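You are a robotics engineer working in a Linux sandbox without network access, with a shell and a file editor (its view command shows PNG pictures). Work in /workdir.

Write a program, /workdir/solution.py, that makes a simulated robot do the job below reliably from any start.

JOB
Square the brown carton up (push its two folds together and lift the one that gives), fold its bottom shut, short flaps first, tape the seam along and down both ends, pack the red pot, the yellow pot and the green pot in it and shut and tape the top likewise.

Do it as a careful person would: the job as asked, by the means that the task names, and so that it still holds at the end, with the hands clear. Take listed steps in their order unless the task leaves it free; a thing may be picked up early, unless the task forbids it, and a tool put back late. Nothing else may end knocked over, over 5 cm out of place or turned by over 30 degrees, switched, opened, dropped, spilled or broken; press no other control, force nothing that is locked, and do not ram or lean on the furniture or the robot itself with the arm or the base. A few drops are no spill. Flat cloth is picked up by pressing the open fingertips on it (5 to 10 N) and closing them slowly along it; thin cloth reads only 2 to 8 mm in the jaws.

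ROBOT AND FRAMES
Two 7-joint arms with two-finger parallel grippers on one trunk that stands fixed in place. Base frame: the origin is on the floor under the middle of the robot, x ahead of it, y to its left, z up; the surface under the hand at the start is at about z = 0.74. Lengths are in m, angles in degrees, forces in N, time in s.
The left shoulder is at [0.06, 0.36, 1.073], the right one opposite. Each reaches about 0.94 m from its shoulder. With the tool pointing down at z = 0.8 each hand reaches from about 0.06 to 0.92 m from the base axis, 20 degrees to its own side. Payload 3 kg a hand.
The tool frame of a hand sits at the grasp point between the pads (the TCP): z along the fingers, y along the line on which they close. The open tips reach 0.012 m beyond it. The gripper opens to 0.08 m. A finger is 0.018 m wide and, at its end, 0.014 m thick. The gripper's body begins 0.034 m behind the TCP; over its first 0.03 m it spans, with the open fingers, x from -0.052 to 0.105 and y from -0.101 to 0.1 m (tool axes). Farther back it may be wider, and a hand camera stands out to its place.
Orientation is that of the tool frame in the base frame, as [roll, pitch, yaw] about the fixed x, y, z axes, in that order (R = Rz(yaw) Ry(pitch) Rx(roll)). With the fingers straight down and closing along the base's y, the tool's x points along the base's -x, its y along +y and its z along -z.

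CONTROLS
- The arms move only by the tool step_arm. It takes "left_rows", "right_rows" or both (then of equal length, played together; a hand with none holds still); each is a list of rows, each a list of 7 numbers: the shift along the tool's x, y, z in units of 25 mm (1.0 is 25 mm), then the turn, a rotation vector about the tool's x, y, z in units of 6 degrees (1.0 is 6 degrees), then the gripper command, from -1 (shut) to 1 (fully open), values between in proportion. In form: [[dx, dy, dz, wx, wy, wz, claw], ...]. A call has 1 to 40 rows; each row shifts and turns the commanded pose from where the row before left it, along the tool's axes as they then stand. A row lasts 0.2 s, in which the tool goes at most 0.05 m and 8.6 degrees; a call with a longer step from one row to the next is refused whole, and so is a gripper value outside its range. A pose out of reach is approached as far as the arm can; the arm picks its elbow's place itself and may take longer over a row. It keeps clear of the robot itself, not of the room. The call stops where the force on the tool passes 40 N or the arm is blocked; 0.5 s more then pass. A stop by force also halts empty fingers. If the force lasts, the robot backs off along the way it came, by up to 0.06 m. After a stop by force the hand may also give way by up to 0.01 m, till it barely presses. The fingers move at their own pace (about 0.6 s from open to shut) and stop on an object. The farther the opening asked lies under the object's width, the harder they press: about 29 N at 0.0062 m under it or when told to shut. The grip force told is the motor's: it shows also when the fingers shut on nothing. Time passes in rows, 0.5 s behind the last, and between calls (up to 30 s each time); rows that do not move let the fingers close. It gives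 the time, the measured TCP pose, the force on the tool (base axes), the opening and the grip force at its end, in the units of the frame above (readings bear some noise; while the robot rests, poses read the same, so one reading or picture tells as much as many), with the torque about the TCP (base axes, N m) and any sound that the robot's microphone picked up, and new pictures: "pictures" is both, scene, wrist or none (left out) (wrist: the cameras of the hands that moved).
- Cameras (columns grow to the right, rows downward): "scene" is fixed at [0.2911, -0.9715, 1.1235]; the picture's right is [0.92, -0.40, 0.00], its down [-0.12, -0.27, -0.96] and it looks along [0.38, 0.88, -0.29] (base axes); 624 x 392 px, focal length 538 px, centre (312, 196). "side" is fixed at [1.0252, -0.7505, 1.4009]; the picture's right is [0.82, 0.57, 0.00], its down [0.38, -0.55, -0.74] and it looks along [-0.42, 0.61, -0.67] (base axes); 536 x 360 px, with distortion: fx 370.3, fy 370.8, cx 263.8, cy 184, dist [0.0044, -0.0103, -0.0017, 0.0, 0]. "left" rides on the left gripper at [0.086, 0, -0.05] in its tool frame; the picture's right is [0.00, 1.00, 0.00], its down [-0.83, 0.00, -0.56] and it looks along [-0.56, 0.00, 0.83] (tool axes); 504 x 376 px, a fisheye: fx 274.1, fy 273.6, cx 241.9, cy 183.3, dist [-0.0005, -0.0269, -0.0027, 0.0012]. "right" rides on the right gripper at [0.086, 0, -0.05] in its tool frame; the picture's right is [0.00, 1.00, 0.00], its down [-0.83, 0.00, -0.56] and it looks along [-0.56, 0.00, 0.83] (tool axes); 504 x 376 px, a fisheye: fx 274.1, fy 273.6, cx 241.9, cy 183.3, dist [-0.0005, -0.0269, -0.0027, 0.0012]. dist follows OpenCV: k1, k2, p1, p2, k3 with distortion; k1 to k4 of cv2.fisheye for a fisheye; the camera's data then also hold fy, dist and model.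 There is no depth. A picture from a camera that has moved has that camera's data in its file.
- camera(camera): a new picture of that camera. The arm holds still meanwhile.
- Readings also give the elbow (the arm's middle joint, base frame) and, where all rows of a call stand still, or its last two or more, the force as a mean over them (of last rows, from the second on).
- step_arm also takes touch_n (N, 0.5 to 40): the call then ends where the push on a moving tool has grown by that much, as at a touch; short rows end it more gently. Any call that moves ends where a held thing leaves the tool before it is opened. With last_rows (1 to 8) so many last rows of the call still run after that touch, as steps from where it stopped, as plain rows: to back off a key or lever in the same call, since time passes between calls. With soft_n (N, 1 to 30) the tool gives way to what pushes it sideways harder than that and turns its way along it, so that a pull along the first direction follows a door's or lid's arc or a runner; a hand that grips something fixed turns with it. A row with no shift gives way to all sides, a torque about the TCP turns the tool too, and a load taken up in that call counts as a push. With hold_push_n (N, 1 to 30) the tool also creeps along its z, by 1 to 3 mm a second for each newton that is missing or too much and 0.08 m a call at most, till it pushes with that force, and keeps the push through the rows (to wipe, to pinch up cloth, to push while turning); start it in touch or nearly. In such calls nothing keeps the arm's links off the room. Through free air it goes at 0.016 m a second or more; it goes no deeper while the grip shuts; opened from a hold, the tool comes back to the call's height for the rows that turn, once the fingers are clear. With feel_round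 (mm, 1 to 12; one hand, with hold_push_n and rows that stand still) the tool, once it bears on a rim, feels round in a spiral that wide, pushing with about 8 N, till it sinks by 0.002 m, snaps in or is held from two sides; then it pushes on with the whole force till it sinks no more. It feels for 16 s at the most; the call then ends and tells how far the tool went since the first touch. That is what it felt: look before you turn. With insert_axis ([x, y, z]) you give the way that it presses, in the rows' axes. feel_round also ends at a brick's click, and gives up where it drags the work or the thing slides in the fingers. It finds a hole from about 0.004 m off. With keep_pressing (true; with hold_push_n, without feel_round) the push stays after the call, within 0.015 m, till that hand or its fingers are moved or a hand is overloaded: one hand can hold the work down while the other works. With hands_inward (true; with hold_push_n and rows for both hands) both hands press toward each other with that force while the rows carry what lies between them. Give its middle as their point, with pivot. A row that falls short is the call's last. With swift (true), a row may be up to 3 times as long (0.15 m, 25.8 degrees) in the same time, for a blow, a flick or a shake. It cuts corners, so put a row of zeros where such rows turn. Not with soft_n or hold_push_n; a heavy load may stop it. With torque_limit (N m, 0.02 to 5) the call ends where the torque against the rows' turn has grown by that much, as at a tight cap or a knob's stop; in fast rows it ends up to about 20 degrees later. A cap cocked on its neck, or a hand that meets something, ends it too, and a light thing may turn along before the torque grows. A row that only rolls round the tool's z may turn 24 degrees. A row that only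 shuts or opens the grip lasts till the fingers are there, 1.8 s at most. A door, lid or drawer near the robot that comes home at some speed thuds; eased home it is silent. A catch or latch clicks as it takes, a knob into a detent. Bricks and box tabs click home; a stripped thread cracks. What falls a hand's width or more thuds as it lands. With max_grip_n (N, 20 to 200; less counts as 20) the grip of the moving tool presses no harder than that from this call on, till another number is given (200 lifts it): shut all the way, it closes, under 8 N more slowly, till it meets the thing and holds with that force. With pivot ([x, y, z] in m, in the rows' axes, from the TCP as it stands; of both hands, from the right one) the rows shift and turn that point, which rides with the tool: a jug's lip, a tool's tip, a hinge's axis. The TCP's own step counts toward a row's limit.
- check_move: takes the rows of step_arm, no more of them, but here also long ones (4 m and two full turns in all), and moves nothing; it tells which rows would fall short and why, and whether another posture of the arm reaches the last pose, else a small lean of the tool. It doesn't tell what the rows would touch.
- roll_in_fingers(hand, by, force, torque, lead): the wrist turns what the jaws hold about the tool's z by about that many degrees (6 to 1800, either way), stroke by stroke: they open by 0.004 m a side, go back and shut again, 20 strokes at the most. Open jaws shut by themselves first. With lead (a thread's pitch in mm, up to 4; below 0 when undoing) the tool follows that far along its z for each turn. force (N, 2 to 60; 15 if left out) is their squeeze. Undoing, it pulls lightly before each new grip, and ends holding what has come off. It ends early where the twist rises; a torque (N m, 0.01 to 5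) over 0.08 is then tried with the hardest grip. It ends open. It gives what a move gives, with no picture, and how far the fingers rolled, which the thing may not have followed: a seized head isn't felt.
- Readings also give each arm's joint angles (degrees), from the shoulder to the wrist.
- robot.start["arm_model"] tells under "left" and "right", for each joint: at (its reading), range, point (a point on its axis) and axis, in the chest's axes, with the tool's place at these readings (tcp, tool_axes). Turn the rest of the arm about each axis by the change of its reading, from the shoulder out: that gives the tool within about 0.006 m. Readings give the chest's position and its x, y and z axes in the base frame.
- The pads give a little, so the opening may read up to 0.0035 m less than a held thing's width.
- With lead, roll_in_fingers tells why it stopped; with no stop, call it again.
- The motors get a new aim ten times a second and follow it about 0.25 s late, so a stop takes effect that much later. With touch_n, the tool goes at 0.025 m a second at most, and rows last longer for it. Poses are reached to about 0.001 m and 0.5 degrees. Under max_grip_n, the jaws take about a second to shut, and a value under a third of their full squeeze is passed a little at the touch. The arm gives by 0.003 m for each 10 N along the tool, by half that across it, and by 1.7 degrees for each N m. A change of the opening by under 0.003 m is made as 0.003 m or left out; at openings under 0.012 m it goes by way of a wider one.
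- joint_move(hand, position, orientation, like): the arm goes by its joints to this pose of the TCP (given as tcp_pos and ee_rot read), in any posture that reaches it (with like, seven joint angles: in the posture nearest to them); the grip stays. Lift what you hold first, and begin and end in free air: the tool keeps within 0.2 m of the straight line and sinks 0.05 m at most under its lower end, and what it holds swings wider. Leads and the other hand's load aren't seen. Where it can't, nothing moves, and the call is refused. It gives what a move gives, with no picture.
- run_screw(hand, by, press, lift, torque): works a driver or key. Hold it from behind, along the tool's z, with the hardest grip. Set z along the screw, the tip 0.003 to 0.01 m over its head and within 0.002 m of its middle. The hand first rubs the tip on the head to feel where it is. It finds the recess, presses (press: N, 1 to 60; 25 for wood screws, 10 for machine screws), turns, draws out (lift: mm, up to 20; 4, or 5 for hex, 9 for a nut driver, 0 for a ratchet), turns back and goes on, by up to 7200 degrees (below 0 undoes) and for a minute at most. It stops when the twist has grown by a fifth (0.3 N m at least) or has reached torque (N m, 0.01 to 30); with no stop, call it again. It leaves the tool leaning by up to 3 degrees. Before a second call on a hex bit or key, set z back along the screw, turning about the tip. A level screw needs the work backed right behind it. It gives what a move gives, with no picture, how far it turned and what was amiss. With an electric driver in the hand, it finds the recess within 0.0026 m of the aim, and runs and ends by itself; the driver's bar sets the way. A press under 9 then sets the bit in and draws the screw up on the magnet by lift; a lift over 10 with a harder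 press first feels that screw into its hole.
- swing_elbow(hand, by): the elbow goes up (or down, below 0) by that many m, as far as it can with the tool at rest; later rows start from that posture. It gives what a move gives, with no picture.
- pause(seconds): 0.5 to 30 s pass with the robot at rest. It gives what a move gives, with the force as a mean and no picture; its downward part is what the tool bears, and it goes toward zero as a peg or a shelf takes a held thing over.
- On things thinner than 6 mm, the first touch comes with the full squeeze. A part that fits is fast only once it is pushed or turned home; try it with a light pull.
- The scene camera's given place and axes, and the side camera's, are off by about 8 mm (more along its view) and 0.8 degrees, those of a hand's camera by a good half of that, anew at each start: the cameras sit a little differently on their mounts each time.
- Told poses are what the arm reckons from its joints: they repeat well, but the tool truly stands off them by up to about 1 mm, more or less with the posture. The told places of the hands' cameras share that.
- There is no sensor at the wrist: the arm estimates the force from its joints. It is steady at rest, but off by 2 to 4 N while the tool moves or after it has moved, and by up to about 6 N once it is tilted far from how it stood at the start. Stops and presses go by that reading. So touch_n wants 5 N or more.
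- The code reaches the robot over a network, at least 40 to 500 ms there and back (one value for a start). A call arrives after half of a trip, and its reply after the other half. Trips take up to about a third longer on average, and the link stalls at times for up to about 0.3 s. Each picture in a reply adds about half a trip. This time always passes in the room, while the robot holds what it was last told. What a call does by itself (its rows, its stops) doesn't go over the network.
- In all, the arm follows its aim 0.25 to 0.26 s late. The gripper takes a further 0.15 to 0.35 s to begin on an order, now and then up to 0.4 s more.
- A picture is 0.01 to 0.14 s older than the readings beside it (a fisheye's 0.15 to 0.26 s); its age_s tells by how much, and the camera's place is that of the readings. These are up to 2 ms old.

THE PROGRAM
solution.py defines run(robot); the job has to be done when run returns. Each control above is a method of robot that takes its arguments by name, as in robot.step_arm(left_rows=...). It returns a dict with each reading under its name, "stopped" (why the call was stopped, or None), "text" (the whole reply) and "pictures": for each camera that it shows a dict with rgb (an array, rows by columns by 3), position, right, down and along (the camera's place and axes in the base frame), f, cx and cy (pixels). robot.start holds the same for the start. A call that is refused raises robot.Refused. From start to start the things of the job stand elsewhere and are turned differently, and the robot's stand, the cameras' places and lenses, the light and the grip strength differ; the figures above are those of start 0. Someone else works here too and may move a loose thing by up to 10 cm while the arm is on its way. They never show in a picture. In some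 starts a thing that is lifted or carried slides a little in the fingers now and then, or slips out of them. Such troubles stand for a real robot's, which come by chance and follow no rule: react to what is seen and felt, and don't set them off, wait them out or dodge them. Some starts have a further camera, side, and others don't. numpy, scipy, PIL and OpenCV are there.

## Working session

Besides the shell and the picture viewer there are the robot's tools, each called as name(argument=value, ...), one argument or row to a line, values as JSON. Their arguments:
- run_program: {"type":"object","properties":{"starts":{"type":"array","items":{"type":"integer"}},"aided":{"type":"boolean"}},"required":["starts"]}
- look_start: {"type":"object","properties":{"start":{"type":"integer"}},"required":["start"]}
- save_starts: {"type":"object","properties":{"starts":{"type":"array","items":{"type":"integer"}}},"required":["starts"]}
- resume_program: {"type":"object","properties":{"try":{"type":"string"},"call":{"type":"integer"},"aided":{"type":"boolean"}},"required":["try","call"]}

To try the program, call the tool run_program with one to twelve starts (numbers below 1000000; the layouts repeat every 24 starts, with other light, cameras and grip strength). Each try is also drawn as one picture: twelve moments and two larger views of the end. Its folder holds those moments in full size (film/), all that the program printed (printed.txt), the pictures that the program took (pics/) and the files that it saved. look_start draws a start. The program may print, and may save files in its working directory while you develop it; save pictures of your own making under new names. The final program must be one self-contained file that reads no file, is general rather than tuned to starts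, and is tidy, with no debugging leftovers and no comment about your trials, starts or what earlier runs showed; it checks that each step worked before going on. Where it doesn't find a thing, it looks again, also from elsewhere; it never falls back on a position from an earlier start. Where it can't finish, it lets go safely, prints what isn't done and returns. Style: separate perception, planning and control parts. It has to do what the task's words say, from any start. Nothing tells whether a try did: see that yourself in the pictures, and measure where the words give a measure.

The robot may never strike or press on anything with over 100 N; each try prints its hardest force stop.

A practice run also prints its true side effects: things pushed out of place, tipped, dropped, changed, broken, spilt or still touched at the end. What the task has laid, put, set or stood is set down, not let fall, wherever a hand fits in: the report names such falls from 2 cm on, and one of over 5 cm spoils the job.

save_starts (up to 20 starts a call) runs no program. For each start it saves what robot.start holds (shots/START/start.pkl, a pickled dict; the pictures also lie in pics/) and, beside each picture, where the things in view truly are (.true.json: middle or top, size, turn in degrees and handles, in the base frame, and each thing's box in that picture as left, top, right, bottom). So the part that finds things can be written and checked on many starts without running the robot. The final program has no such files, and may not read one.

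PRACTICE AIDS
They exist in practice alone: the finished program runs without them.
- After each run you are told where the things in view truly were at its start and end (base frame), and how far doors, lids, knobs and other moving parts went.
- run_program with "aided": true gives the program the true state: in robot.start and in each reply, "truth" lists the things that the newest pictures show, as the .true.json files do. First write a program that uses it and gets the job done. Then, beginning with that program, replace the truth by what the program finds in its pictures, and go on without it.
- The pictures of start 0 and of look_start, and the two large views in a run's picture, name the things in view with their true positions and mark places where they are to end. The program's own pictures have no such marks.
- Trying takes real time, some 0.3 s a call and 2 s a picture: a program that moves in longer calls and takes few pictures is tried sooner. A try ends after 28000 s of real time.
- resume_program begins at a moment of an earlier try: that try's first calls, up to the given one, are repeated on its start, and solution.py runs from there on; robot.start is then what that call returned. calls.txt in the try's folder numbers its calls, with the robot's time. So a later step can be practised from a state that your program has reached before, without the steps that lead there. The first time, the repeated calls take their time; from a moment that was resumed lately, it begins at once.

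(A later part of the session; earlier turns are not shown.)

```bash
cd /workdir && sed -n 1,380p src/3_planning.py
```

```text
# ======================================================================================
# Planning: the arms and what they must keep clear of
# ======================================================================================

Pose = collections.namedtuple("Pose", "point axes opening")

OPEN = 0.08
DOWN = frame(-Z, -X)

# Balls (x, y, z, radius) that stand for a hand and for what it holds, in tool axes.
HAND_BALLS = [(0, y, z, 0.022) for y in (-0.08, -0.04, 0, 0.04, 0.08) for z in (-0.056, -0.09)] + [
    (0.088, 0, -0.065, 0.024), (-0.035, 0, -0.064, 0.022), (0, 0, -0.155, 0.046)]
GUN_BALLS = [(GUN_GRIP - ahead, left, 0, radius) for ahead, left, radius in ((*ROLL, 0.056), (*ROLLER, 0.028), (-0.048, 0, 0.02))]
POT_BALLS = [(0, 0, 0.014, 0.036)]


def shifted(pose, by, opening=None):
    return Pose(pose.point + by, pose.axes, pose.opening if opening is None else opening)


def tips_at(point, axes, opening):
    """The pose that puts the middle of the fingers' ends at that point."""
    return Pose(point - 0.012 * axes[:, 2], axes, opening)


def subdivide(starts, ways, step, turn_step):
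    """Cuts the hands' ways into poses at most a step apart that belong together in time."""
    poses = {hand: [starts[hand]] for hand in ways}
    for goals in zip(*ways.values()):
        legs = {hand: (poses[hand][-1], goal, rotvec(poses[hand][-1].axes.T @ goal.axes))
                for hand, goal in zip(ways, goals)}
        count = max(math.ceil(max(np.linalg.norm(b.point - a.point) / step,
                                  np.degrees(np.linalg.norm(twist)) / turn_step, 1) - 1e-6)
                    for a, b, twist in legs.values())
        for hand, (a, b, twist) in legs.items():
            poses[hand] += [Pose(a.point + (b.point - a.point) * k / count,
                                 a.axes @ Rotation.from_rotvec(twist * k / count).as_matrix(), b.opening)
                            for k in range(1, count + 1)]
    return {hand: way[1:] for hand, way in poses.items()}


def hand_balls(points, axes, opening, load=()):
    """The hand's balls (x, y, z, radius) for a row of tool poses."""
    fingers = [(0, side * (opening / 2 + out), z, radius) for side in (1, -1)
               for out, z, radius in ((0.007, 0.002, 0.009), (0.013, -0.022, 0.013))]
    local = np.array([*HAND_BALLS, *fingers, *load])
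    centres = points[..., None, :] + local[:, :3] @ np.swapaxes(axes, -1, -2)
    return np.concatenate([centres, np.broadcast_to(local[:, 3:], centres.shape[:-1] + (1,))], axis=-1)


def gap_between(first, second):
    """The smallest gap between two sets of balls."""
    distance = np.linalg.norm(first[..., :, None, :3] - second[..., None, :, :3], axis=-1)
    return (distance - first[..., :, None, 3] - second[..., None, :, 3]).min(axis=(-1, -2))


class Obstacles:
    """Blocks and cylinders, for measuring gaps to."""

    def __init__(self, solids):
        self.shapes = []
        for solid in solids:
            corners, k = solid.corners, len(solid.corners) // 2
            side, sweep = corners[1] - corners[0], corners[k] - corners[0]
            axes = frame(sweep, side)
            middle = corners.mean(axis=0)
            local = np.abs((corners - middle) @ axes)
            radius = np.hypot(local[:, 0], local[:, 1]).max() if k > 4 else 0.0
            self.shapes.append((middle, axes, local.max(axis=0) * ((0, 0, 1) if radius else 1), radius))

    def gap(self, balls):
        gap = np.full(balls.shape[:-2], 1.0)
        for middle, axes, half, radius in self.shapes:
            out = np.maximum(np.abs((balls[..., :3] - middle) @ axes) - half, 0)
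            distance = np.hypot(np.maximum(np.hypot(out[..., 0], out[..., 1]) - radius, 0), out[..., 2])
            gap = np.minimum(gap, (distance - balls[..., 3]).min(axis=-1))
        return gap


def fixed_solids(room):
    """The walls with their door posts, and the leaflet."""
    solids = [Solid.block(vec(room.edge + 0.72, -2, 0), X, 4 * Y, 3 * Z)]
    for y, out in ((room.left, Y), (room.right, -Y)):
        solids += [Solid.block(vec(room.edge - 0.06, y, 0), X, out, 3 * Z),
                   Solid.block(vec(room.edge - 0.07, y, 0) - 0.025 * out, 0.07 * X, out, 3 * Z)]
    if room.leaflet:
        ahead, left = room.leaflet.ahead, room.leaflet.left
        slope = 0.0965 * ahead + 0.265 * Z
        solids.append(Solid.block(room.leaflet.point(-0.006, -0.21), slope, 0.42 * left,
                                  0.3 * np.cross(left, unit(slope))))
    return solids


def loose_solids(scene):
    """The solids of the loose things, by name."""
    solids = {colour: pot_solids(pot) for colour, pot in scene.pots.items()}
    if scene.carton:
        solids["carton"] = scene.carton.solids()
    if scene.gun:
        solids["gun"] = lying_gun_solids(scene.gun)
    solids["table"] = [Solid.block(vec(scene.room.edge - 0.01, -2, TABLE), X, 4 * Y, -0.2 * Z)]
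    return solids


def obstacles(scene, but=()):
    loose = [solid for name, solids in loose_solids(scene).items() if name not in but for solid in solids]
    return Obstacles(fixed_solids(scene.room) + loose)


class Arm:
    """An arm's kinematics, worked out for many postures at a time."""

    RADII = vec(0.07, 0.07, 0.065, 0.065, 0.06, 0.055, 0.035, 0.05, 0.05, 0.048)

    def __init__(self, start, hand):
        model = start["arm_model"][hand]
        chest, origin = np.array(start["chest axes"], float), np.array(start["chest position"], float)
        self.zero = np.array(model["at"], float)
        self.low, self.high = np.array(model["range"], float).T
        self.pivots = np.array(model["point"]) @ chest + origin
        self.hinges = np.array([unit(axis) for axis in model["axis"]]) @ chest
        self.tcp = np.array(model["tcp"]) @ chest + origin
        self.tool = Rotation.from_matrix((np.array(model["tool_axes"]) @ chest).T).as_matrix()
        self.backward = -np.sign(self.hinges[6] @ self.tool[:, 2])     # the arms mirror each other
        self.crosses = np.array([np.cross(np.eye(3), axis) for axis in self.hinges])

    def chain(self, postures):
        """The tool's place and axes, and each joint's pivot and axis."""
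        angles = np.radians(postures - self.zero)[..., None, None]
        turns = np.eye(3) + np.sin(angles) * self.crosses + (1 - np.cos(angles)) * (self.crosses @ self.crosses)
        axes, shift, pivots, hinges = np.eye(3), np.zeros(postures.shape[:-1] + (3,)), [], []
        for i in range(7):
            pivots.append(axes @ self.pivots[i] + shift)
            axes = axes @ turns[..., i, :, :]
            hinges.append(axes @ self.hinges[i])
            shift = pivots[-1] - axes @ self.pivots[i]
        return axes @ self.tcp + shift, axes @ self.tool, np.stack(pivots, axis=-2), np.stack(hinges, axis=-2)

    def solve(self, postures, pose, rounds):
        """Moves the postures to the pose with the least joint motion, as the robot does.

        Gives them with what they miss the pose by and how freely they move there.
        """
        for k in range(rounds + 1):
            point, axes, pivots, hinges = self.chain(postures)
            miss = np.c_[pose.point - point, 0.3 * rotvec(pose.axes @ np.swapaxes(axes, 1, 2))]
            rates = np.concatenate([np.cross(hinges, point[:, None] - pivots), 0.3 * hinges], axis=2)
            square = np.swapaxes(rates, 1, 2) @ rates
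            if k == rounds:
                return postures, np.linalg.norm(miss, axis=1), np.sqrt(np.abs(np.linalg.eigvalsh(square)[:, 0]))
            change = (rates @ np.linalg.solve(square + 1e-4 * np.eye(6), miss[..., None]))[..., 0]
            change *= np.minimum(1, 0.4 / (np.abs(change).max(axis=1, keepdims=True) + 1e-9))
            postures = np.clip(postures + np.degrees(change), self.low, self.high)

    def postures(self, pose, near):
        """A spread of postures that reach the pose, with the elbow up and the shoulder forward."""
        seeds = np.random.default_rng(0).uniform((-50, -10, -70, 60, -150, 10, -190), (50, 50, 70, 150, 150, 130, 100), (150, 7))
        found, miss, _ = self.solve(np.vstack([near, seeds]), pose, 30)
        kept = []
        for posture in found[(miss < 5e-4) & (np.abs(found[:, 0]) < 115) & (np.abs(found[:, 2]) < 125)]:
            if all(np.abs(posture - other).max() > 7 for other in kept):
                kept.append(posture)
        return np.array(kept).reshape(-1, 7)

    def balls(self, postures):
        """Balls (x, y, z, radius) that stand for the links, without the hand."""
        _, _, pivots, hinges = self.chain(postures)
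        shoulder, upper, elbow, wrist, flange = (pivots[..., i, :] for i in (1, 2, 3, 4, 6))
        bend, fork = hinges[..., 3, :], -hinges[..., 5, :]
        back, rear = self.backward * hinges[..., 4, :], self.backward * hinges[..., 6, :]
        centres = np.stack([(shoulder + upper) / 2, upper, elbow + 0.05 * bend, elbow - 0.05 * bend,
                            wrist + 0.3 * back, wrist + 0.21 * back, wrist + 0.11 * back + 0.075 * fork,
                            wrist + 0.07 * fork, wrist, flange + 0.125 * rear], axis=-2)
        return np.concatenate([centres, np.broadcast_to(self.RADII[:, None], centres.shape[:-1] + (1,))], axis=-1)

    def all_balls(self, postures, load=()):
        return np.concatenate([self.balls(postures), hand_balls(*self.chain(postures)[:2], OPEN, load)], axis=-2)


class Planner:
    """Finds postures in which tool paths can be followed, and joint routes to them."""

    GAP = 0.04          # gaps, joint margins and mobilities from which on all is well
    MARGIN = 20.0
    MOBILITY = 0.06

    def __init__(self, start):
        self.arms = {hand: Arm(start, hand) for hand in HANDS}

    def hand_gap(self, path, around, load=()):
        return min(around.gap(hand_balls(pose.point, pose.axes, pose.opening, load)) for pose in path)

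    def tracks(self, hand, path, now, around):
        """Each way to follow the path: its postures, and a score that is above 0 if it works."""
        arm = self.arms[hand]
        postures = arm.postures(path[0], now)
        if not len(postures):
            return np.zeros((0, len(path), 7)), np.zeros(0)
        track, score = [], np.ones(len(postures))
        for pose in path:
            postures, miss, mobility = arm.solve(postures, pose, 3)
            margin = np.minimum(postures - arm.low, arm.high - postures).min(axis=1)
            score = np.min([score, (margin - 2) / self.MARGIN, mobility / self.MOBILITY - 0.1, 1.2 - miss / 0.001], axis=0)
            track.append(postures)
        track = np.stack(track, axis=1)
        return track, np.minimum(score, around.gap(arm.balls(track)).min(axis=1) / self.GAP)

    def postures(self, ways, now, scene, touched=(), load=(), apart_till=None):
        """The best postures to begin these ways in: (score, {hand: track of postures}).

        With `apart_till` the other arm stays where it is for only that many poses of the path.
        """
        starts = {hand: way[0] for hand, way in ways.items()}
        paths = subdivide(starts, ways, 0.04, 12)
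        links = obstacles(scene, but=[name for name in touched if name in POTS or name == "gun"])
        untouched = obstacles(scene, but=[*touched, "table"])
        limit = min(self.hand_gap(path, untouched, load) for path in paths.values()) / (self.GAP / 4)
        choices = {}
        for hand in HANDS:
            if hand not in ways:
                choices[hand] = [(1.0, 0.0, now[hand][None], self.arms[hand].all_balls(now[hand][None]))]
                continue
            tracks, scores = self.tracks(hand, paths[hand], now[hand], links)
            costs = 0.001 * np.linalg.norm(tracks[:, 0] - now[hand], axis=1)
            choices[hand] = [(scores[i], costs[i], tracks[i], self.arms[hand].all_balls(tracks[i, :apart_till], load))
                             for i in np.argsort(costs - scores)[:10]]
        best, best_worth = (-np.inf, {}), -np.inf
        for left, right in itertools.product(*choices.values()):
            arms_only = len(Arm.RADII)
            between = min(gap_between(left[3][:, :arms_only], right[3]).min(), gap_between(left[3], right[3][:, :arms_only]).min())
            score = min(left[0], right[0], between / self.GAP)
            worth = score + 0.2 * (left[0] + right[0]) - left[1] - right[1]
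            if worth > best_worth:
                tracks = {hand: choice[2] for hand, choice in zip(HANDS, (left, right)) if hand in ways}
                best, best_worth = (min(score, limit), tracks), worth
        return best

    def choose(self, makers, colour, now, scene, least=0.0):
        """Of these makers of a manoeuvre on a pot, the first that is easy, else the best, or None."""
        best, around = None, obstacles(scene, but=[colour, "table"])
        for make in makers:
            ways = joined(make(scene.pots[colour]))
            if all(self.hand_gap(way, around) > 0.003 for way in ways.values()):
                score, _ = self.postures(ways, now, scene, [colour])
                if score > least:
                    best, least = make, score
                if score > 0.4:
                    break
        return best

    def route(self, hand, now, goal, scene, load=()):
        """Postures that lead from the present one to the goal through free air, or None."""
        arm, around = self.arms[hand], obstacles(scene)
        other = next(self.arms[h].all_balls(now[h]) for h in HANDS if h != hand)

        def gaps(postures):
            balls = arm.all_balls(postures, load)
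            return np.minimum(around.gap(balls), gap_between(balls, other))

        def free(first, last):
            share = np.linspace(0, 1, 21)[:, None]
            postures = first[:, None] + (last - first)[:, None] * share
            points = arm.chain(postures)[0]
            line = points[:, :1] + (points[:, -1:] - points[:, :1]) * share
            near_line = np.linalg.norm(points - line, axis=2).max(axis=1) < 0.17
            stays_up = points[..., 2].min(axis=1) > np.minimum(points[:, 0, 2], points[:, -1, 2]) - 0.04
            return near_line & stays_up & (gaps(postures).min(axis=1) > wanted)

        start = now[hand]
        wanted = min(0.035, gaps(start) - 0.004, gaps(goal) - 0.004)
        if gap_between(arm.all_balls(goal, load), other) < 0:
            return None
        if free(start[None], goal[None])[0]:
            return [goal]
        random = np.random.default_rng(0)
        for count, spread in ((1, 12), (1, 25), (2, 15), (2, 28), (3, 15), (3, 28)):
            stops = np.linspace(start, goal, count + 2) + np.zeros((300, 1, 1))
            stops[:, 1:-1] += random.normal(0, spread, (300, 1, 7)) + random.normal(0, spread / 3, (300, count, 7))
            stops[:, 1:-1] = np.clip(stops[:, 1:-1], arm.low + 8, arm.high - 8)
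            for k in range(count + 1):
                stops = stops[free(stops[:, k], stops[:, k + 1])] if len(stops) else stops
            if len(stops):
                return list(stops[np.linalg.norm(np.diff(stops, axis=1), axis=2).sum(axis=1).argmin(), 1:])
        return None


# ======================================================================================
# Planning: places
# ======================================================================================

SEAM_YAW = -21.0        # gives each arm one end and one side of the box


def gun_side(scene):
    """The y of the gun's leftmost point."""
    return max(solid.corners[:, 1].max() for solid in lying_gun_solids(scene.gun))


def before_leaflet(room, right, left):
    """The least x of the leaflet's foot between these two y."""
    if room.leaflet is None:
        return room.edge + 0.7
    sides = np.clip([right, left], room.leaflet.y - 0.21, room.leaflet.y + 0.21) - room.leaflet.y
    return room.leaflet.x - (math.tan(math.radians(room.leaflet.yaw)) * sides).max()


def work_place(scene):
    """Where the box is to stand: in good reach of both arms, and clear of wall, gun and leaflet."""
    room = scene.room
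    y = max(min(-0.06, room.left - 0.44), gun_side(scene) + 0.31)
    return Box(max(min(0.62, before_leaflet(room, y - 0.15, y) - 0.22), room.edge + 0.09), y, SEAM_YAW)


def opening_place(scene, place):
    """Where the flat carton is to lie, with room for the right hand between its fold and the gun."""
    gun = Obstacles(lying_gun_solids(scene.gun))
    for y in place.y - 0.06 + np.arange(0, 0.2, 0.01):
        x = min(0.63, before_leaflet(scene.room, y - 0.26, y + 0.22) - 0.165)
        flat = Tube(max(x, scene.room.edge + 0.09), y, -90.0)
        balls = np.vstack([hand_balls(*pose) for pose in joined(square_up(flat))["right"]])
        if gun.gap(balls) > 0.02 and y - 0.26 > gun_side(scene) + 0.03:
            break
    return flat


class WorkSpace:
    """The room that the hands and the carton will need, which the pots have to leave."""

    def __init__(self, flat, place):
        tube, shut = replace(flat, skew=75), replace(place, long_flaps=(90, 90))
        wrist = [(0, 0, -0.215, 0.056)]
        balls = []
        for manoeuvre in (square_up(flat), stand_up(tube, place), turn_over(shut)):
            ways = joined(manoeuvre)
            for path in subdivide({hand: way[0] for hand, way in ways.items()}, ways, 0.03, 15).values():
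                balls += [hand_balls(*pose, wrist) for pose in path]
        self.balls = np.vstack(balls)
        self.cartons = Obstacles(flat.solids() + replace(flat, skew=140).solids())
        self.place = place

    def allows(self, pot, margin=0.0):
        if (pot.point() - self.place.point()) @ self.place.left < 0.235 + margin:
            return False
        body = Solid.cylinder(pot.point(), POT_RADIUS + margin, POT_HEIGHT, sides=8)
        return (Obstacles([body]).gap(self.balls) > 0.008
                and self.cartons.gap(np.r_[pot.point(z=TABLE + 0.02), POT_RADIUS + margin][None]) > 0.025)


def parkings(scene, space):
    """The pots that are in the way, each with a free spot to take it to; the best pairs first."""
    def spaced(spot, others):
        return all(apart(spot.point(), other.point()) > 0.087 for other in others)

    room, pots = scene.room, scene.pots
    settled = [colour for colour, pot in pots.items() if space.allows(pot) and pot.y < room.left - 0.075
               and all(apart(pot.point(), other.point()) > 0.075 for other in pots.values() if other is not pot)]
    if len(settled) == len(pots):
        return
    grid = [Thing(x, y) for x in np.arange(max(room.edge + 0.045, 0.47), 0.89, 0.015)
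            for y in np.arange(room.left - 0.085, space.place.y + 0.12, -0.015)[::-1]]
    grid = [spot for spot in grid if space.allows(spot, margin=0.004)]
    for count, from_wall in itertools.product(range(len(settled), -1, -1), (0.17, 0.14, 0.11, 0.08)):
        for staying in itertools.combinations(settled, count):
            spots = []
            for spot in grid:
                if spot.y < room.left - from_wall and spaced(spot, spots + [pots[colour] for colour in staying]):
                    spots.append(spot)
            if len(spots) >= len(pots) - count:
                pairs = [(colour, spot) for colour in pots if colour not in staying for spot in spots[:len(pots) - count + 1]
                         if spaced(spot, [pot for name, pot in pots.items() if name != colour])
                         and apart(spot.point(), pots[colour].point()) > 0.01]
                yield from sorted(pairs, key=lambda pair: apart(pair[1].point(), pots[pair[0]].point()))
    raise Failure("there is no free place to put the pots aside")


def spots_by_box(scene, colour):
    """Free spots at the box's left for that pot, the handiest first."""
    room, box = scene.room, scene.carton
```

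```bash
cd /workdir && sed -n 380,744p src/3_planning.py
```

```text
    room, box = scene.room, scene.carton
    spots = [box.point(ahead, left) for ahead in np.arange(-0.2, 0.21, 0.05) for left in (0.25, 0.29, 0.33)]
    return [Thing(*spot[:2]) for spot in sorted(spots, key=lambda spot: apart(spot, box.point(-0.03, 0.27)))
            if spot[0] > room.edge + 0.045 and spot[1] < room.left - 0.085
            and all(apart(spot, pot.point()) > 0.087 for name, pot in scene.pots.items() if name != colour)]


# ======================================================================================
# Planning: tool paths. A manoeuvre is {phase: {hand: [poses]}}, in the order of its phases.
# ======================================================================================

def joined(manoeuvre, phases=None):
    """Each hand's poses over the phases; a hand that rests in one keeps its pose."""
    phases = [manoeuvre[name] for name in phases or manoeuvre]
    ways = {hand: [] for hand in HANDS if any(hand in phase for phase in phases)}
    for phase in phases:
        length = len(next(iter(phase.values())))
        for hand, way in ways.items():
            way += phase.get(hand) or (way[-1:] or next(p[hand] for p in phases if hand in p)[:1]) * length
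    return ways


def mirrored(pose_of, steps, left=1):
    """The same steps for both hands, each on its own side (1 or -1)."""
    return {hand: [pose_of(side, *step) for step in steps] for hand, side in zip(HANDS, (left, -left))}


def camera_pose(target, azimuth, tilt, distance, opening=OPEN):
    """The tool pose that looks at the target from that side, `tilt` off the vertical."""
    back = heading(azimuth) * sind(tilt) + Z * cosd(tilt)
    axes = leaning(heading(azimuth), tilt - 30)
    return Pose(target + distance * back - axes @ vec(0.086, 0, -0.05), axes, opening)


def overview(forward=0.0):
    """Poses from which the two hand cameras see the whole table."""
    return {"left": [Pose(vec(0.42 + forward, 0.14, 1.16), DOWN, OPEN)],
            "right": [Pose(vec(0.42 + forward, -0.38, 1.16), DOWN, OPEN)]}


def views_of(target, azimuth, tilt, distance):
    """Camera poses for that view, then for ones less and less like it."""
    for aside, steeper in itertools.product((0, 15, -15, 30, -30, 50, -50), (0, 10)):
        yield camera_pose(target, azimuth + aside, tilt - steeper, distance)


def end_views(box):
    """For each hand, poses from which it sees an end of the box."""
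    return {hand: views_of(box.point(side * LENGTH / 2, z=box.rim - 0.03), box.yaw + azimuth, 50, 0.3)
            for hand, side, azimuth in (("left", -1, 150), ("right", 1, -45))}


def stand_off(place):
    """Where the hands wait, with the work place in view of both."""
    middle = place.point(z=TABLE + 0.1)
    return {"left": [camera_pose(middle, 125, 36, 0.44)], "right": [camera_pose(middle, -125, 36, 0.44)]}


def make_room(place):
    """Where the right hand waits while the left one leans over the box."""
    return {"right": [shifted(stand_off(place)["right"][0], -0.15 * Y)]}


def drag(flat, goal):
    """Flat fingertips on the carton's middle slide it over the table."""
    def press(tube, height):
        return tips_at(tube.point(0.09, z=TABLE + 0.0119 + height), leaning(-tube.left, 0), OPEN)

    phases = {"over": [press(flat, 0.11)], "near": [press(flat, 0.01)], "press": [press(flat, -0.002)],
              "slide": [press(goal, -0.002)], "off": [press(goal, 0.11)]}
    return {name: {"right": way} for name, way in phases.items()}


def square_up(tube):
    """The folds are pushed together and the right one lifted; then it is bent well past square."""
    way = tube.ahead
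    fold, hinge = tube.point(-LENGTH / 2, z=TABLE + CARD), tube.point(LENGTH / 2, z=TABLE + CARD)

    def brace(angle, push, up=0.0):
        lean = np.interp(angle, (30, 40, 60), (0, 5, 20))
        axes = leaning(-way, lean)
        tip = fold + (push - 0.0058 * sind(lean)) * way + (0.018 * sind(lean) - 0.0015 + up) * Z
        return tips_at(tip + 0.009 * axes[:, 0], axes, 0.05)

    def lift(angle, push, up=0.0):
        edge = hinge + WIDTH * (way * cosd(angle) + Z * max(0, sind(angle) - 0.035))
        return tips_at(edge + (0.009 - push) * way + (up - 0.0015) * Z, leaning(way, 0), 0.05)

    def straddle(angle, push, down=0.0):
        axes = frame(-Z * cosd(15) - way * sind(15), -tube.left)
        ridge = hinge + WIDTH * (way * cosd(angle) + Z * sind(angle)) + CARD * Z
        depth = OPEN * sind(15)
        out = CARD * sind(angle) - depth * math.tan(math.radians(min(15, 90 - angle)))
        return tips_at(ridge - (depth + down) * Z + (out - push) * way + OPEN / 2 * axes[:, 1], axes, OPEN)

    def pressed(angle, push):
        """The ridge is pressed down so that the carton does not slide once the left hand has gone."""
        return straddle(angle, push, np.interp(angle, (17, 40, 65, 82, 110, 138), (-0.004, 0, 0.002, 0.009, 0.009, 0.003)))

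    if tube.skew < 12:
        first = [(tube.skew, 0), (tube.skew, 0.015), (12, 0.013), (20, 0.007), (30, 0.005), (45, 0.004), (55, 0.003)]
        rest, phases = 17, {
            "over": {"left": [brace(0, -0.012, 0.1)], "right": [lift(tube.skew, -0.012, 0.1)]},
            "beside": {"left": [brace(0, -0.012, up) for up in (0.02, 0)],
                       "right": [lift(tube.skew, -0.012, up) for up in (0.02, 0)]},
            "start": {"left": [brace(0, push) for _, push in first[:4]], "right": [lift(*step) for step in first[:4]]},
            "lift": {"left": [brace(0, push) for _, push in first[4:]], "right": [lift(*step) for step in first[4:]]},
            "ease": {"right": [lift(45, 0), lift(30, 0), lift(15, 0), lift(15, -0.02), lift(15, -0.02, 0.05)]},
            "straddle": {"right": [straddle(17, -0.015, -0.04), straddle(17, -0.015, -0.004)]}}
    else:
        rest = tube.skew
        phases = {name: {"left": [brace(rest, -0.012, up)], "right": [straddle(rest, -0.015, -0.004 - up)]}
                  for name, up in (("over", 0.1), ("beside", 0))}
    rising = np.linspace(rest, 82, 8)
    return {
        **phases,
        "raise": {"left": [brace(angle, 0.0025) for angle in rising], "right": [pressed(angle, 0.0025) for angle in rising]},
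        "release": {"left": [brace(82, -0.01, 0.002), brace(82, -0.03, 0.02)]},
        "aside": {"left": [brace(0, -0.06, 0.06), brace(0, -0.06, 0.1), brace(0, -0.14, 0.22)]},
        "bend": {"right": [pressed(angle, 0.001) for angle in range(90, 139, 8)]},
        "back": {"right": [straddle(angle, 0, 0.002) for angle in range(130, 69, -10)] + [straddle(60, -0.02, -0.04)]},
        "off": {"right": [straddle(60, -0.02, -0.12)]},
    }


def stand_up(tube, place):
    """The upper bottom flap is pinched, and the tube swung on end and set at the work place."""
    forward, reach = tube.left, HEIGHT + 2 * FLAP - 0.018
    pinch = tube.point(WIDTH * cosd(tube.skew), 0.018 - HEIGHT / 2 - FLAP, TABLE + 1.5 * CARD + WIDTH * sind(tube.skew))
    level = frame(forward, tube.ahead)
    end = place.point(-WIDTH / 2 * cosd(tube.skew), -WIDTH / 2, TABLE + reach - 0.001)
    swing = [Pose(at_height(pinch + (end - pinch) * (1 - cosd(tilt)), TABLE + 0.022 + reach * sind(tilt) + WIDTH * cosd(tilt)),
                  frame(forward * cosd(tilt) - Z * sind(tilt), tube.ahead), 0) for tilt in range(0, 91, 10)]
    upright = leaning(-place.ahead, 0)
    return {
        "over": {"right": [Pose(pinch - 0.08 * forward + 0.12 * Z, frame(forward - 0.6 * Z, tube.ahead), 0.05)]},
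        "reach": {"right": [Pose(pinch - 0.06 * forward, level, 0.05), Pose(pinch, level, 0.05)]},
        "swing": {"right": swing + [Pose(end + 0.02 * Z, upright, 0)]},
        "set": {"right": [Pose(end, upright, 0)]},
        "off": {"right": [Pose(end + 0.02 * Z, upright, 0.03), Pose(end + 0.1 * Z, upright, 0.03)]},
    }


def fold_short_flaps(box):
    """One finger of each hand bends a short flap down into the box, so that it stays level."""
    def push(side, inward, height, opening):
        tip = box.point(side * (LENGTH / 2 + 0.0155 - inward + opening / 2), z=box.rim - SHORT_DROP + height + 0.0019)
        return tips_at(tip, leaning(-side * box.left, 12), opening)

    phases = {
        "over": [(-0.018, 0.13, 0.02)],
        "beside": [(-0.018, 0.05, 0.02)],
        "fold": [(0, 0.05, 0.03), (0.01, 0.048, 0.045), (0.02, 0.044, 0.06), (0.03, 0.035, OPEN),
                 (0.034, 0.02, OPEN), (0.034, 0.002, OPEN)],
        "bend": [(0.034, -0.037, OPEN), (0.026, -0.037, OPEN)],
        "off": [(0.034, -0.035, OPEN), (0.034, 0.03, OPEN), (0.02, 0.13, OPEN)],
    }
    return {name: mirrored(push, steps, left=-1) for name, steps in phases.items()}


def flap_axes(box, side, angle):
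    """A long flap's hinge, the way to its free edge and its outer normal."""
    out = side * box.left
    return (box.point(z=box.rim) + (WIDTH + CARD) / 2 * out,
            Z * cosd(angle) - out * sind(angle), out * cosd(angle) + Z * sind(angle))


def fold_long_flaps(box):
    """Both hands crease the long flaps down onto the short ones."""
    def push(side, angle, lean=35, along=0.055, off=0.0, up=0.0):
        hinge, way, normal = flap_axes(box, side, angle)
        axes = leaning(side * box.left, lean)
        if angle < 0:
            tip = hinge + FLAP * way + CARD / 2 * normal + (0.0095 + off) * side * box.left - 0.023 * Z
        else:
            tip = hinge + along * way + (0.002 + off) * normal + 0.009 * axes[:, 0] * np.clip(8 * axes[:, 0] @ normal, -1, 1)
        return tips_at(tip + up * Z, axes, 0.05)

    first = min(*box.long_flaps, -1)
    phases = {
        "over": [(first, 0, 0.055, 0.015, 0.08)],
        "beside": [(first, 0, 0.055, 0.015)],
        "fold": [(angle, 0) for angle in np.linspace(first, -1, 5)] + [
            (0, 0), (10, 5), (20, 20), (30,), (45,), (60,), (75, 35, 0.05), (90, 35, 0.05)],
        "off": [(75, 35, 0.05), (60,), (45,), (30,), (15,), (15, 35, 0.11, 0.02)],
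    }
    return {name: mirrored(push, steps) for name, steps in phases.items()}


def spread_long_flaps(box):
    """Both hands bend the long flaps outward, so that a hand fits between them."""
    def push(side, angle, along=0.055, off=0.0):
        hinge, way, normal = flap_axes(box, side, -angle)
        axes = leaning(side * box.left, 10)
        tip = hinge + along * way - (CARD / 2 + off) * normal - 0.009 * axes[:, 0] * np.clip(8 * axes[:, 0] @ normal, -1, 1)
        return tips_at(tip, axes, 0.05)

    phases = {
        "over": [(20, 0.17)],
        "inside": [(0, 0.11, 0.015), (0, 0.055, 0.015)],
        "bend": [(angle,) for angle in range(0, 106, 15)],
        "off": [(90,), (75,), (60,), (45,), (30,), (30, 0.2)],
    }
    return {name: mirrored(push, steps) for name, steps in phases.items()}


def turn_over(box):
    """The box is clamped between the fingertips; the right hand turns it about the left one."""
    def pivot(z, squeeze):
        axes = frame(-box.left * cosd(8) - Z * sind(8), Z)
        return tips_at(box.point(0, WIDTH / 2 + CARD + 0.00125 - squeeze, z - 0.009), axes, 0)

    def crank(z, squeeze, angle):
        side, tilt = turn(box.left, angle) @ -Z, 8 * cosd(angle)
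        axes = frame(box.left * cosd(tilt) + side * sind(tilt), side)
        return tips_at(box.point(0, squeeze - WIDTH / 2 - CARD - 0.009 * abs(sind(tilt)), z), axes, OPEN)

    grasp = box.rim - 0.062
    high, low = grasp + 0.06, TABLE + 0.0635
    phases = {
        "over": [(grasp + 0.12, -0.05, 0)],
        "beside": [(grasp, -0.02, 0)],
        "clamp": [(grasp, 0.008, 0)],
        "lift": [(high, 0.008, 0)],
        "turn": [(high, 0.008, angle) for angle in range(15, 181, 15)],
        "set": [(low, 0.008, 180)],
        "off": [(low, -0.02, 180), (low + 0.16, -0.05, 180)],
    }
    return {name: {"left": [pivot(*step[:2]) for step in steps], "right": [crank(*step) for step in steps]}
            for name, steps in phases.items()}


def handle_gun(gun):
    """The right hand comes down on the gun's handle; "set" is the same with the gun in it."""
    grip = Pose(gun.point(GUN_GRIP, z=GUN_MIDDLE), leaning(-gun.ahead, 0), 0.06)
    phases = {"over": [shifted(grip, 0.12 * Z)], "grip": [shifted(grip, 0.04 * Z), grip],
              "lift": [shifted(grip, 0.2 * Z, 0)], "lower": [shifted(grip, 0.015 * Z, 0)],
              "set": [shifted(grip, 0 * Z, 0)], "off": [shifted(grip, 0.12 * Z)]}
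    return {name: {"right": way} for name, way in phases.items()}


ROLLER_IN_HAND = vec(GUN_GRIP - ROLLER[0], -0.034, 0)


def roller_at(box, along, up, tilt):
    """The pose with the gun's roller there, from the middle of the lid; tilt 0 hangs it upright."""
    ahead = -Z * cosd(tilt) - box.ahead * sind(tilt)
    axes = frame(box.left, -ahead)
    return Pose(box.point(along, z=box.rim + CARD / 2 + up) - axes @ ROLLER_IN_HAND, axes, 0)


def hold_flaps(box):
    """The left fingers press both long flaps down at the near end."""
    def press(up, aside=0.0):
        return Pose(box.point(-0.08, aside, box.rim + up), leaning(-box.ahead, 0), 0.07)
    return {"over": {"left": [press(0.12)]}, "near": {"left": [press(0.06)]}, "press": {"left": [press(0.0055)]},
            "off": {"left": [press(0.044), press(0.124, 0.15)]}}


def hold_box(box):
    """The left fingers press on the lid beside the seam."""
    def press(up, aside=0.0):
        return tips_at(box.point(0.02, 0.058 + aside, box.rim + 0.0067 + up), leaning(box.left, 35), OPEN)
    return {"over": {"left": [press(0.1, 0.08)]}, "near": {"left": [press(0.015)]}, "press": {"left": [press(-0.01)]},
            "off": {"left": [press(0.09, 0.1)]}}


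def lay_tape(box, far=0.0, top=0.0, near=0.0):
    """The gun rolls up the far end, along the seam and down the near end, where it cuts.

    `far`, `top` and `near` tell how much farther out than expected the roller met each face.
    It rounds the near edge widely, since the tape's pull may have drawn the box that way.
    """
    touch, tail = LENGTH / 2 + 0.0155, -0.05

    def at_far(out, up, tilt=0):
        return roller_at(box, touch + far + out, up + top, tilt)

    def at_near(out, up, tilt=-60):
        return roller_at(box, -touch - out, up + top, tilt)

    def cut(tilt):
        return at_near(near + max(0, 0.023 * cosd(tilt) + 0.014 * sind(tilt) - 0.012) - 0.005, tail, tilt)

    phases = {
        "over": [shifted(at_far(0.025, 0.04), -0.06 * box.left)],
        "ready": [at_far(0.02, 0.01), at_far(0.015, tail)],
        "back": [at_far(0.02, tail)],
        "dab": [at_far(-0.014, tail)],
        "far": [at_far(-0.009, tail)],
        "rise": [at_far(-0.009, -0.002), at_far(-0.011, 0.008), at_far(-0.016, 0.017), at_far(-0.0275, 0.017, -5)],
        "top": [at_far(-0.0305, 0.006, -10)],
        "begin": [roller_at(box, 0.05, 0.006 + top, -10)],
        "seam": [roller_at(box, -0.05, 0.006 + top, -10), at_near(-0.0225, 0.006, -15)],
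        "round": [at_near(-0.0215, 0.016, -20), at_near(0, 0.017), at_near(0.014, 0.008), at_near(0.014, -0.017)],
        "near": [at_near(near - 0.005, -0.017)],
        "down": [at_near(near - 0.005, tail)],
        "cut": [cut(tilt) for tilt in (-50, -46, -43, -40, -37, -34)],
        "off": [at_near(near + 0.035, tail, -40), at_near(near + 0.035, 0.07, -25)],
    }
    return {name: {"right": way} for name, way in phases.items()}


def take_pot(pot, axes, grip_height, lift, hand):
    """A pot is gripped from above and lifted."""
    grip = Pose(pot.point(z=TABLE + grip_height), axes, 0.074)
    phases = {"over": [shifted(grip, 0.085 * Z)], "grip": [shifted(grip, 0.04 * Z), grip],
              "lift": [shifted(grip, lift * Z, 0)]}
    return {name: {hand: way} for name, way in phases.items()}


def put_pot(foot, axes, grip_height, lift, hand):
    """The pot in the hand is set with its foot there, coming from `lift` above the table."""
    rest = Pose(foot + grip_height * Z, axes, 0)
    high = TABLE + lift - foot[2]
    phases = {"carry": [shifted(rest, high * Z)], "lower": [shifted(rest, 0.01 * Z)], "set": [rest],
              "off": [shifted(rest, 0.002 * Z, 0.068), shifted(rest, max(high, 0.085) * Z, 0.068)]}
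    return {name: {hand: way} for name, way in phases.items()}


GRIP_YAWS = (180, 210, 150, 240, 120, 270, 90, 300, 60, 330, 30, 0)


def parking_moves(scene, colour, spot):
    """Ways to take a pot to the spot, the plainest first. It is kept low where the way is free."""
    line = np.linspace(scene.pots[colour].point(z=TABLE + 0.035), spot.point(z=TABLE + 0.035), 20)
    others = Obstacles([solid for name, other in scene.pots.items() if name != colour for solid in pot_solids(other)])
    lift = 0.017 if others.gap(np.c_[line, np.full(20, POT_RADIUS)]) > 0.03 else 0.047

    def move(hand, lean, yaw, more, pot):
        return {**take_pot(pot, leaning(heading(yaw), lean), 0.027, lift, hand),
                **put_pot(spot.point(), leaning(heading(yaw + more), lean), 0.027, lift, hand)}

    for (hand, lean), yaw, more in itertools.product(
            [("left", 0), ("left", -20), ("right", 0), ("right", -20), ("left", -38), ("right", -38)], GRIP_YAWS, (0, 45, -45)):
        yield functools.partial(move, hand, lean, yaw, more)


# The pots stand in a zigzag across the middle of the box, out of the short flaps' swing. The hand
# nearly fills the box, so it leans to get there: (along, left, side of the camera, lean away from it).
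PACKING = [(-0.0205, 0.046, 1, 31), (-0.0205, -0.046, -1, 31), (0.0205, 0.0, -1, 15)]
PACKING_GRIP, PACKING_LIFT, PACKING_TILT = 0.035, 0.185, 13


def fetching_moves(box, number):
    """Ways to take a pot with the lean that it needs in the box, the plainest first."""
    _, _, side, lean = PACKING[number]
    for turned in (0, -30, 30, -60, 60, -90, 90, -120, 120, -150, 150, 180):
        axes = leaning(heading(box.yaw + 90 * side + turned), -lean)
        yield functools.partial(take_pot, axes=axes, grip_height=PACKING_GRIP, lift=PACKING_LIFT, hand="left")


def packing_move(box, number):
    """The pot goes in upright between the short flaps, and tilts its foot out to its place."""
    along, left, side, lean = PACKING[number]

    def held(height, share, opening=0.0):
        tilt = turn(box.left, -math.copysign(PACKING_TILT * share, along))
        foot = box.point(along * share, left * (0.75 + 0.25 * share), TABLE + height + POT_RADIUS * sind(PACKING_TILT))
        return Pose(foot + PACKING_GRIP * tilt[:, 2], tilt @ leaning(side * box.left, -lean), opening)

    phases = {"carry": [held(0.24, 0)], "lower": [held(0.09, 0), held(0.052, 1), held(0.016, 1)],
              "set": [held(0.0045, 1)],
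              "off": [held(height, share, 0.076) for height, share in ((0.0045, 1), (0.052, 1), (0.09, 0), (0.24, 0))]}
    return {name: {"left": way} for name, way in phases.items()}
```

```bash
cd /workdir && sed -n 1,270p src/5_job.py
```

```text
# ======================================================================================
# The job
# ======================================================================================

class Job:
    """The steps of the job. Each looks first, acts, and raises Failure unless it worked."""

    def __init__(self, robot):
        self.body = Body(robot)
        self.planner = Planner(robot.start)
        self.mounts = {hand: np.zeros(6) for hand in HANDS}
        self.scene = self.place = None
        self.former = None              # the carton before a change that has not been checked yet
        self.gun_home = None            # where the gun belongs, while it is not there
        self.held = {}                  # for each hand, the name of what it holds
        self.pot_grip = None            # the pose in which the held pot was taken
        self.packed = []

    # ---- getting about ----

    def enter(self, ways, touched=(), load=(), apart_till=None):
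        """Brings the hands to the first poses of the ways, in postures that can follow them."""
        score, tracks = self.planner.postures(ways, self.body.postures(), self.scene, touched, load, apart_till)
        if score < -0.1:
            raise Failure("the arms cannot reach it")
        waiting = list(ways)
        while waiting:
            routes = ((hand, self.planner.route(hand, self.body.postures(), tracks[hand][0], self.scene, load))
                      for hand in waiting)
            hand, route = next(((hand, route) for hand, route in routes if route), (None, None))
            if not route:
                raise Failure("the arms find no free way")
            for posture in route[:-1]:
                self.swing(hand, posture)
            self.swing(hand, route[-1], ways[hand][0])
            waiting.remove(hand)
        self.body.move({hand: way[:1] for hand, way in ways.items()})

    def swing(self, hand, posture, pose=None, halvings=3):
        """Goes to the posture. A way that the robot refuses is taken in parts, and at last by rows."""
        pose = Pose(*(pose or self.planner.arms[hand].chain(posture))[:2], self.body.aim[hand].opening)
        try:
            self.body.swing(hand, pose, posture)
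        except Refusal:
            if halvings:
                self.swing(hand, (self.body.postures()[hand] + posture) / 2, None, halvings - 1)
                self.swing(hand, posture, pose, halvings - 1)
            else:
                self.body.creep({hand: [pose]})

    def stand_off(self, *hands):
        ways = {hand: way for hand, way in stand_off(self.place).items() if hand in (hands or HANDS)
                and np.linalg.norm(way[0].point - self.body.aim[hand].point) > 0.001}
        if ways:
            self.enter(ways)

    # ---- looking ----

    def view(self, hand):
        return View(self.body.picture(hand), self.mounts[hand])

    def view_from(self, hand, poses):
        """A view from the first of the poses that the hand gets to easily, if there is one."""
        for pose in poses:
            if self.planner.postures({hand: [pose]}, self.body.postures(), self.scene)[0] > 0.5:
                self.enter({hand: [pose]})
                return [self.view(hand)]
        return []

    def search_views(self, near):
        """More and more views of the table: from the hands' waiting places, from afar, from close by."""
        self.stand_off()
        views = [self.view(hand) for hand in HANDS]
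        yield views
        self.enter(overview(0.05))
        views = views + [self.view(hand) for hand in HANDS]
        yield views
        for hand, azimuth in (("left", 100), ("right", -100), ("left", 180)):
            self.stand_off()
            views = views + self.view_from(hand, views_of(near.point(), azimuth, 25, 0.4))
            yield views

    def look_for(self, what, find, near):
        for views in self.search_views(near):
            found = find(views)
            if found:
                return found
        raise Failure(f"the {what} is not to be seen")

    def expect(self, carton):
        self.former, self.scene.carton = self.scene.carton, carton

    def see_carton(self, *others):
        """Finds the carton as it is expected, as it was before, or in one of the other shapes."""
        guesses = [guess for guess in (self.scene.carton, *others, self.former) if guess]
        self.scene.carton = self.look_for("carton", lambda views: find_carton(views, guesses, self.scene.room), guesses[0])
        self.former = None
        return self.scene.carton

    def see_pot(self, colour):
        self.scene.pots[colour] = self.look_for(
            colour + " pot", lambda views: find_pot(views, colour, self.scene), self.scene.pots.get(colour, self.place))

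    def see_gun(self):
        self.scene.gun = self.look_for("tape gun", lambda views: find_gun(views, self.scene.room), self.gun_home or self.place)

    def see_tape(self):
        """Whether tape runs along the seam and down both ends."""
        box = self.see_carton()
        views = [self.view(hand) for hand in HANDS]
        if not seam_is_taped(views, box):
            return False
        for hand, poses in end_views(box).items():
            views += self.view_from(hand, poses)
            self.stand_off(hand)
        return all(end_is_taped(views, box, side) for side in (1, -1))

    def check_carton(self):
        views = [self.view(hand) for hand in HANDS if hand not in self.held]
        if overlap(views, self.scene.carton.solids(), ["card", "orange"], self.scene.room) < 0.85:
            raise Failure("the carton has moved")

    # ---- taking hold and letting go ----

    def approach_carton(self, make):
        """Brings the hands through a manoeuvre's first two phases, which end close by the carton."""
        plan = make(self.scene.carton)
        self.enter(joined(plan), ["carton"])
        self.check_carton()
        self.body.creep(list(plan.values())[1])
        self.check_carton()
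        return plan

    def holds(self, hand):
        """Whether the fingers still stand as far apart as what they took is wide."""
        least, most = (0.018, 0.03) if self.held.get(hand) == "gun" else (0.047, 0.059)
        return hand in self.held and least < self.body.opening(hand) < most

    def check_held(self, hand):
        if not self.holds(hand):
            raise Failure("the hand has lost what it held")

    def take(self, hand, name, plan):
        self.body.grip(hand, 0)
        self.held[hand] = name
        self.check_held(hand)
        view = self.view(hand)
        self.body.move(plan["lift"], 0.025)
        self.check_held(hand)
        return view

    def set_down(self, hand, plan):
        self.view(hand)
        self.body.move(plan["lower"], 0.015)
        self.check_held(hand)
        self.body.settle(plan["set"])
        self.body.grip(hand, plan["off"][hand][0].opening)
        del self.held[hand]
        self.body.move(plan["off"], 0.02)

    def take_pot(self, colour, make):
        """Looks at the pot from right above it, then grips and lifts it. Gives the hand and the plan."""
        ways = joined(make(self.scene.pots[colour]))
        hand, = ways
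        self.enter(ways, [colour])
        pot = find_pot([self.view(hand)], colour, self.scene)
        if pot is None or apart(pot.point(), self.scene.pots[colour].point()) > 0.006:
            raise Failure(f"the {colour} pot has moved")
        plan = make(pot)
        self.body.creep(plan["grip"])
        if overlap([self.view(hand)], pot_solids(pot), [colour], self.scene.room) < 0.6:
            raise Failure(f"the {colour} pot has moved")
        self.pot_grip = self.body.aim[hand]
        del self.scene.pots[colour]
        self.take(hand, colour, plan)
        return hand, plan

    def move_pot(self, colour, make, spot):
        hand, plan = self.take_pot(colour, make)
        self.body.move(plan["carry"], 0.025)
        self.set_down(hand, plan)
        self.scene.pots[colour] = spot

    def take_gun(self):
        """Looks at the gun from right above it, then grips and lifts it. Gives its handle's look."""
        for _ in range(3):
            self.enter(joined(handle_gun(self.scene.gun), ["over", "grip", "lift"]), ["gun"])
            expected, gun = self.scene.gun, find_gun([self.view("right")], self.scene.room)
            self.scene.gun = gun
            if gun is None or apart(gun.point(), expected.point()) < 0.01 and abs(wrap(gun.yaw - expected.yaw)) < 5:
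                break
        else:
            raise Failure("the tape gun does not lie still")
        if gun is None:
            raise Failure("the tape gun has moved")
        plan = handle_gun(gun)
        self.body.creep(plan["grip"])
        if overlap([self.view("right")], lying_gun_solids(gun)[:1], ["red"], self.scene.room) < 0.7:
            raise Failure("the tape gun has moved")
        self.gun_home, self.scene.gun = self.gun_home or gun, None
        width = handle_width(self.take("right", "gun", plan))
        self.check_gun_straight(width)
        return width

    def check_gun_straight(self, width):
        self.check_held("right")
        if abs(handle_width(self.view("right")) - width) > 0.12 * width:
            raise Failure("the tape gun has slid in the fingers")

    def put_gun_back(self):
        plan = handle_gun(self.gun_home)
        self.enter(joined(plan, ["lift", "lower", "set", "off"]), load=GUN_BALLS)
        self.set_down("right", plan)
        self.scene.gun, self.gun_home = self.gun_home, None

    def put_pot_back(self, hand):
        grip = self.pot_grip
        plan = put_pot(at_height(grip.point, TABLE), grip.axes, grip.point[2] - TABLE, 0.085, hand)
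        self.enter(joined(plan), load=POT_BALLS)
        self.set_down(hand, plan)

    # ---- recovering ----

    def back_off(self, hand):
        """Takes a hand up and away from what it may touch."""
        pose, holding = self.body.aim[hand], hand in self.held
        if obstacles(self.scene).gap(hand_balls(*pose, GUN_BALLS if holding else ())) > 0.05:
            return
        if not holding:
            pose = shifted(pose, 0, max(pose.opening, min(self.body.opening(hand) + 0.02, OPEN)))
            self.body.grip(hand, pose.opening)
        level = pose.axes[2, 2] > -0.5 and not holding
        back = shifted(pose, -0.045 * pose.axes[:, 2] * level + 0.01 * Z)
        self.body.move({hand: [back, shifted(back, np.clip(1.03 - back.point[2], 0.04, 0.2) * Z)]}, 0.015)

    def let_go(self):
        """Takes the hands clear and puts back what they hold."""
        self.held = {hand: name for hand, name in self.held.items() if self.holds(hand)}
        for hand in HANDS:
            with contextlib.suppress(Failure):
                self.back_off(hand)
        for hand, name in list(self.held.items()):
            if name == "gun":
                self.put_gun_back()
            else:
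                self.put_pot_back(hand)

    def look_round(self):
        """Finds the loose things anew."""
        self.see_carton()
        if not self.scene.gun:
            self.see_gun()
        for colour in POTS:
            if colour not in self.packed:
                self.see_pot(colour)

    def attempt(self, step, tries=5):
        """Does a step; after a failure it lets go, looks round and tries again."""
        for number in range(tries + 1):
            try:
                if number and self.scene:
                    self.let_go()
                if number == tries:
                    break
                if number and self.place:
                    self.look_round()
                step()
                return True
```

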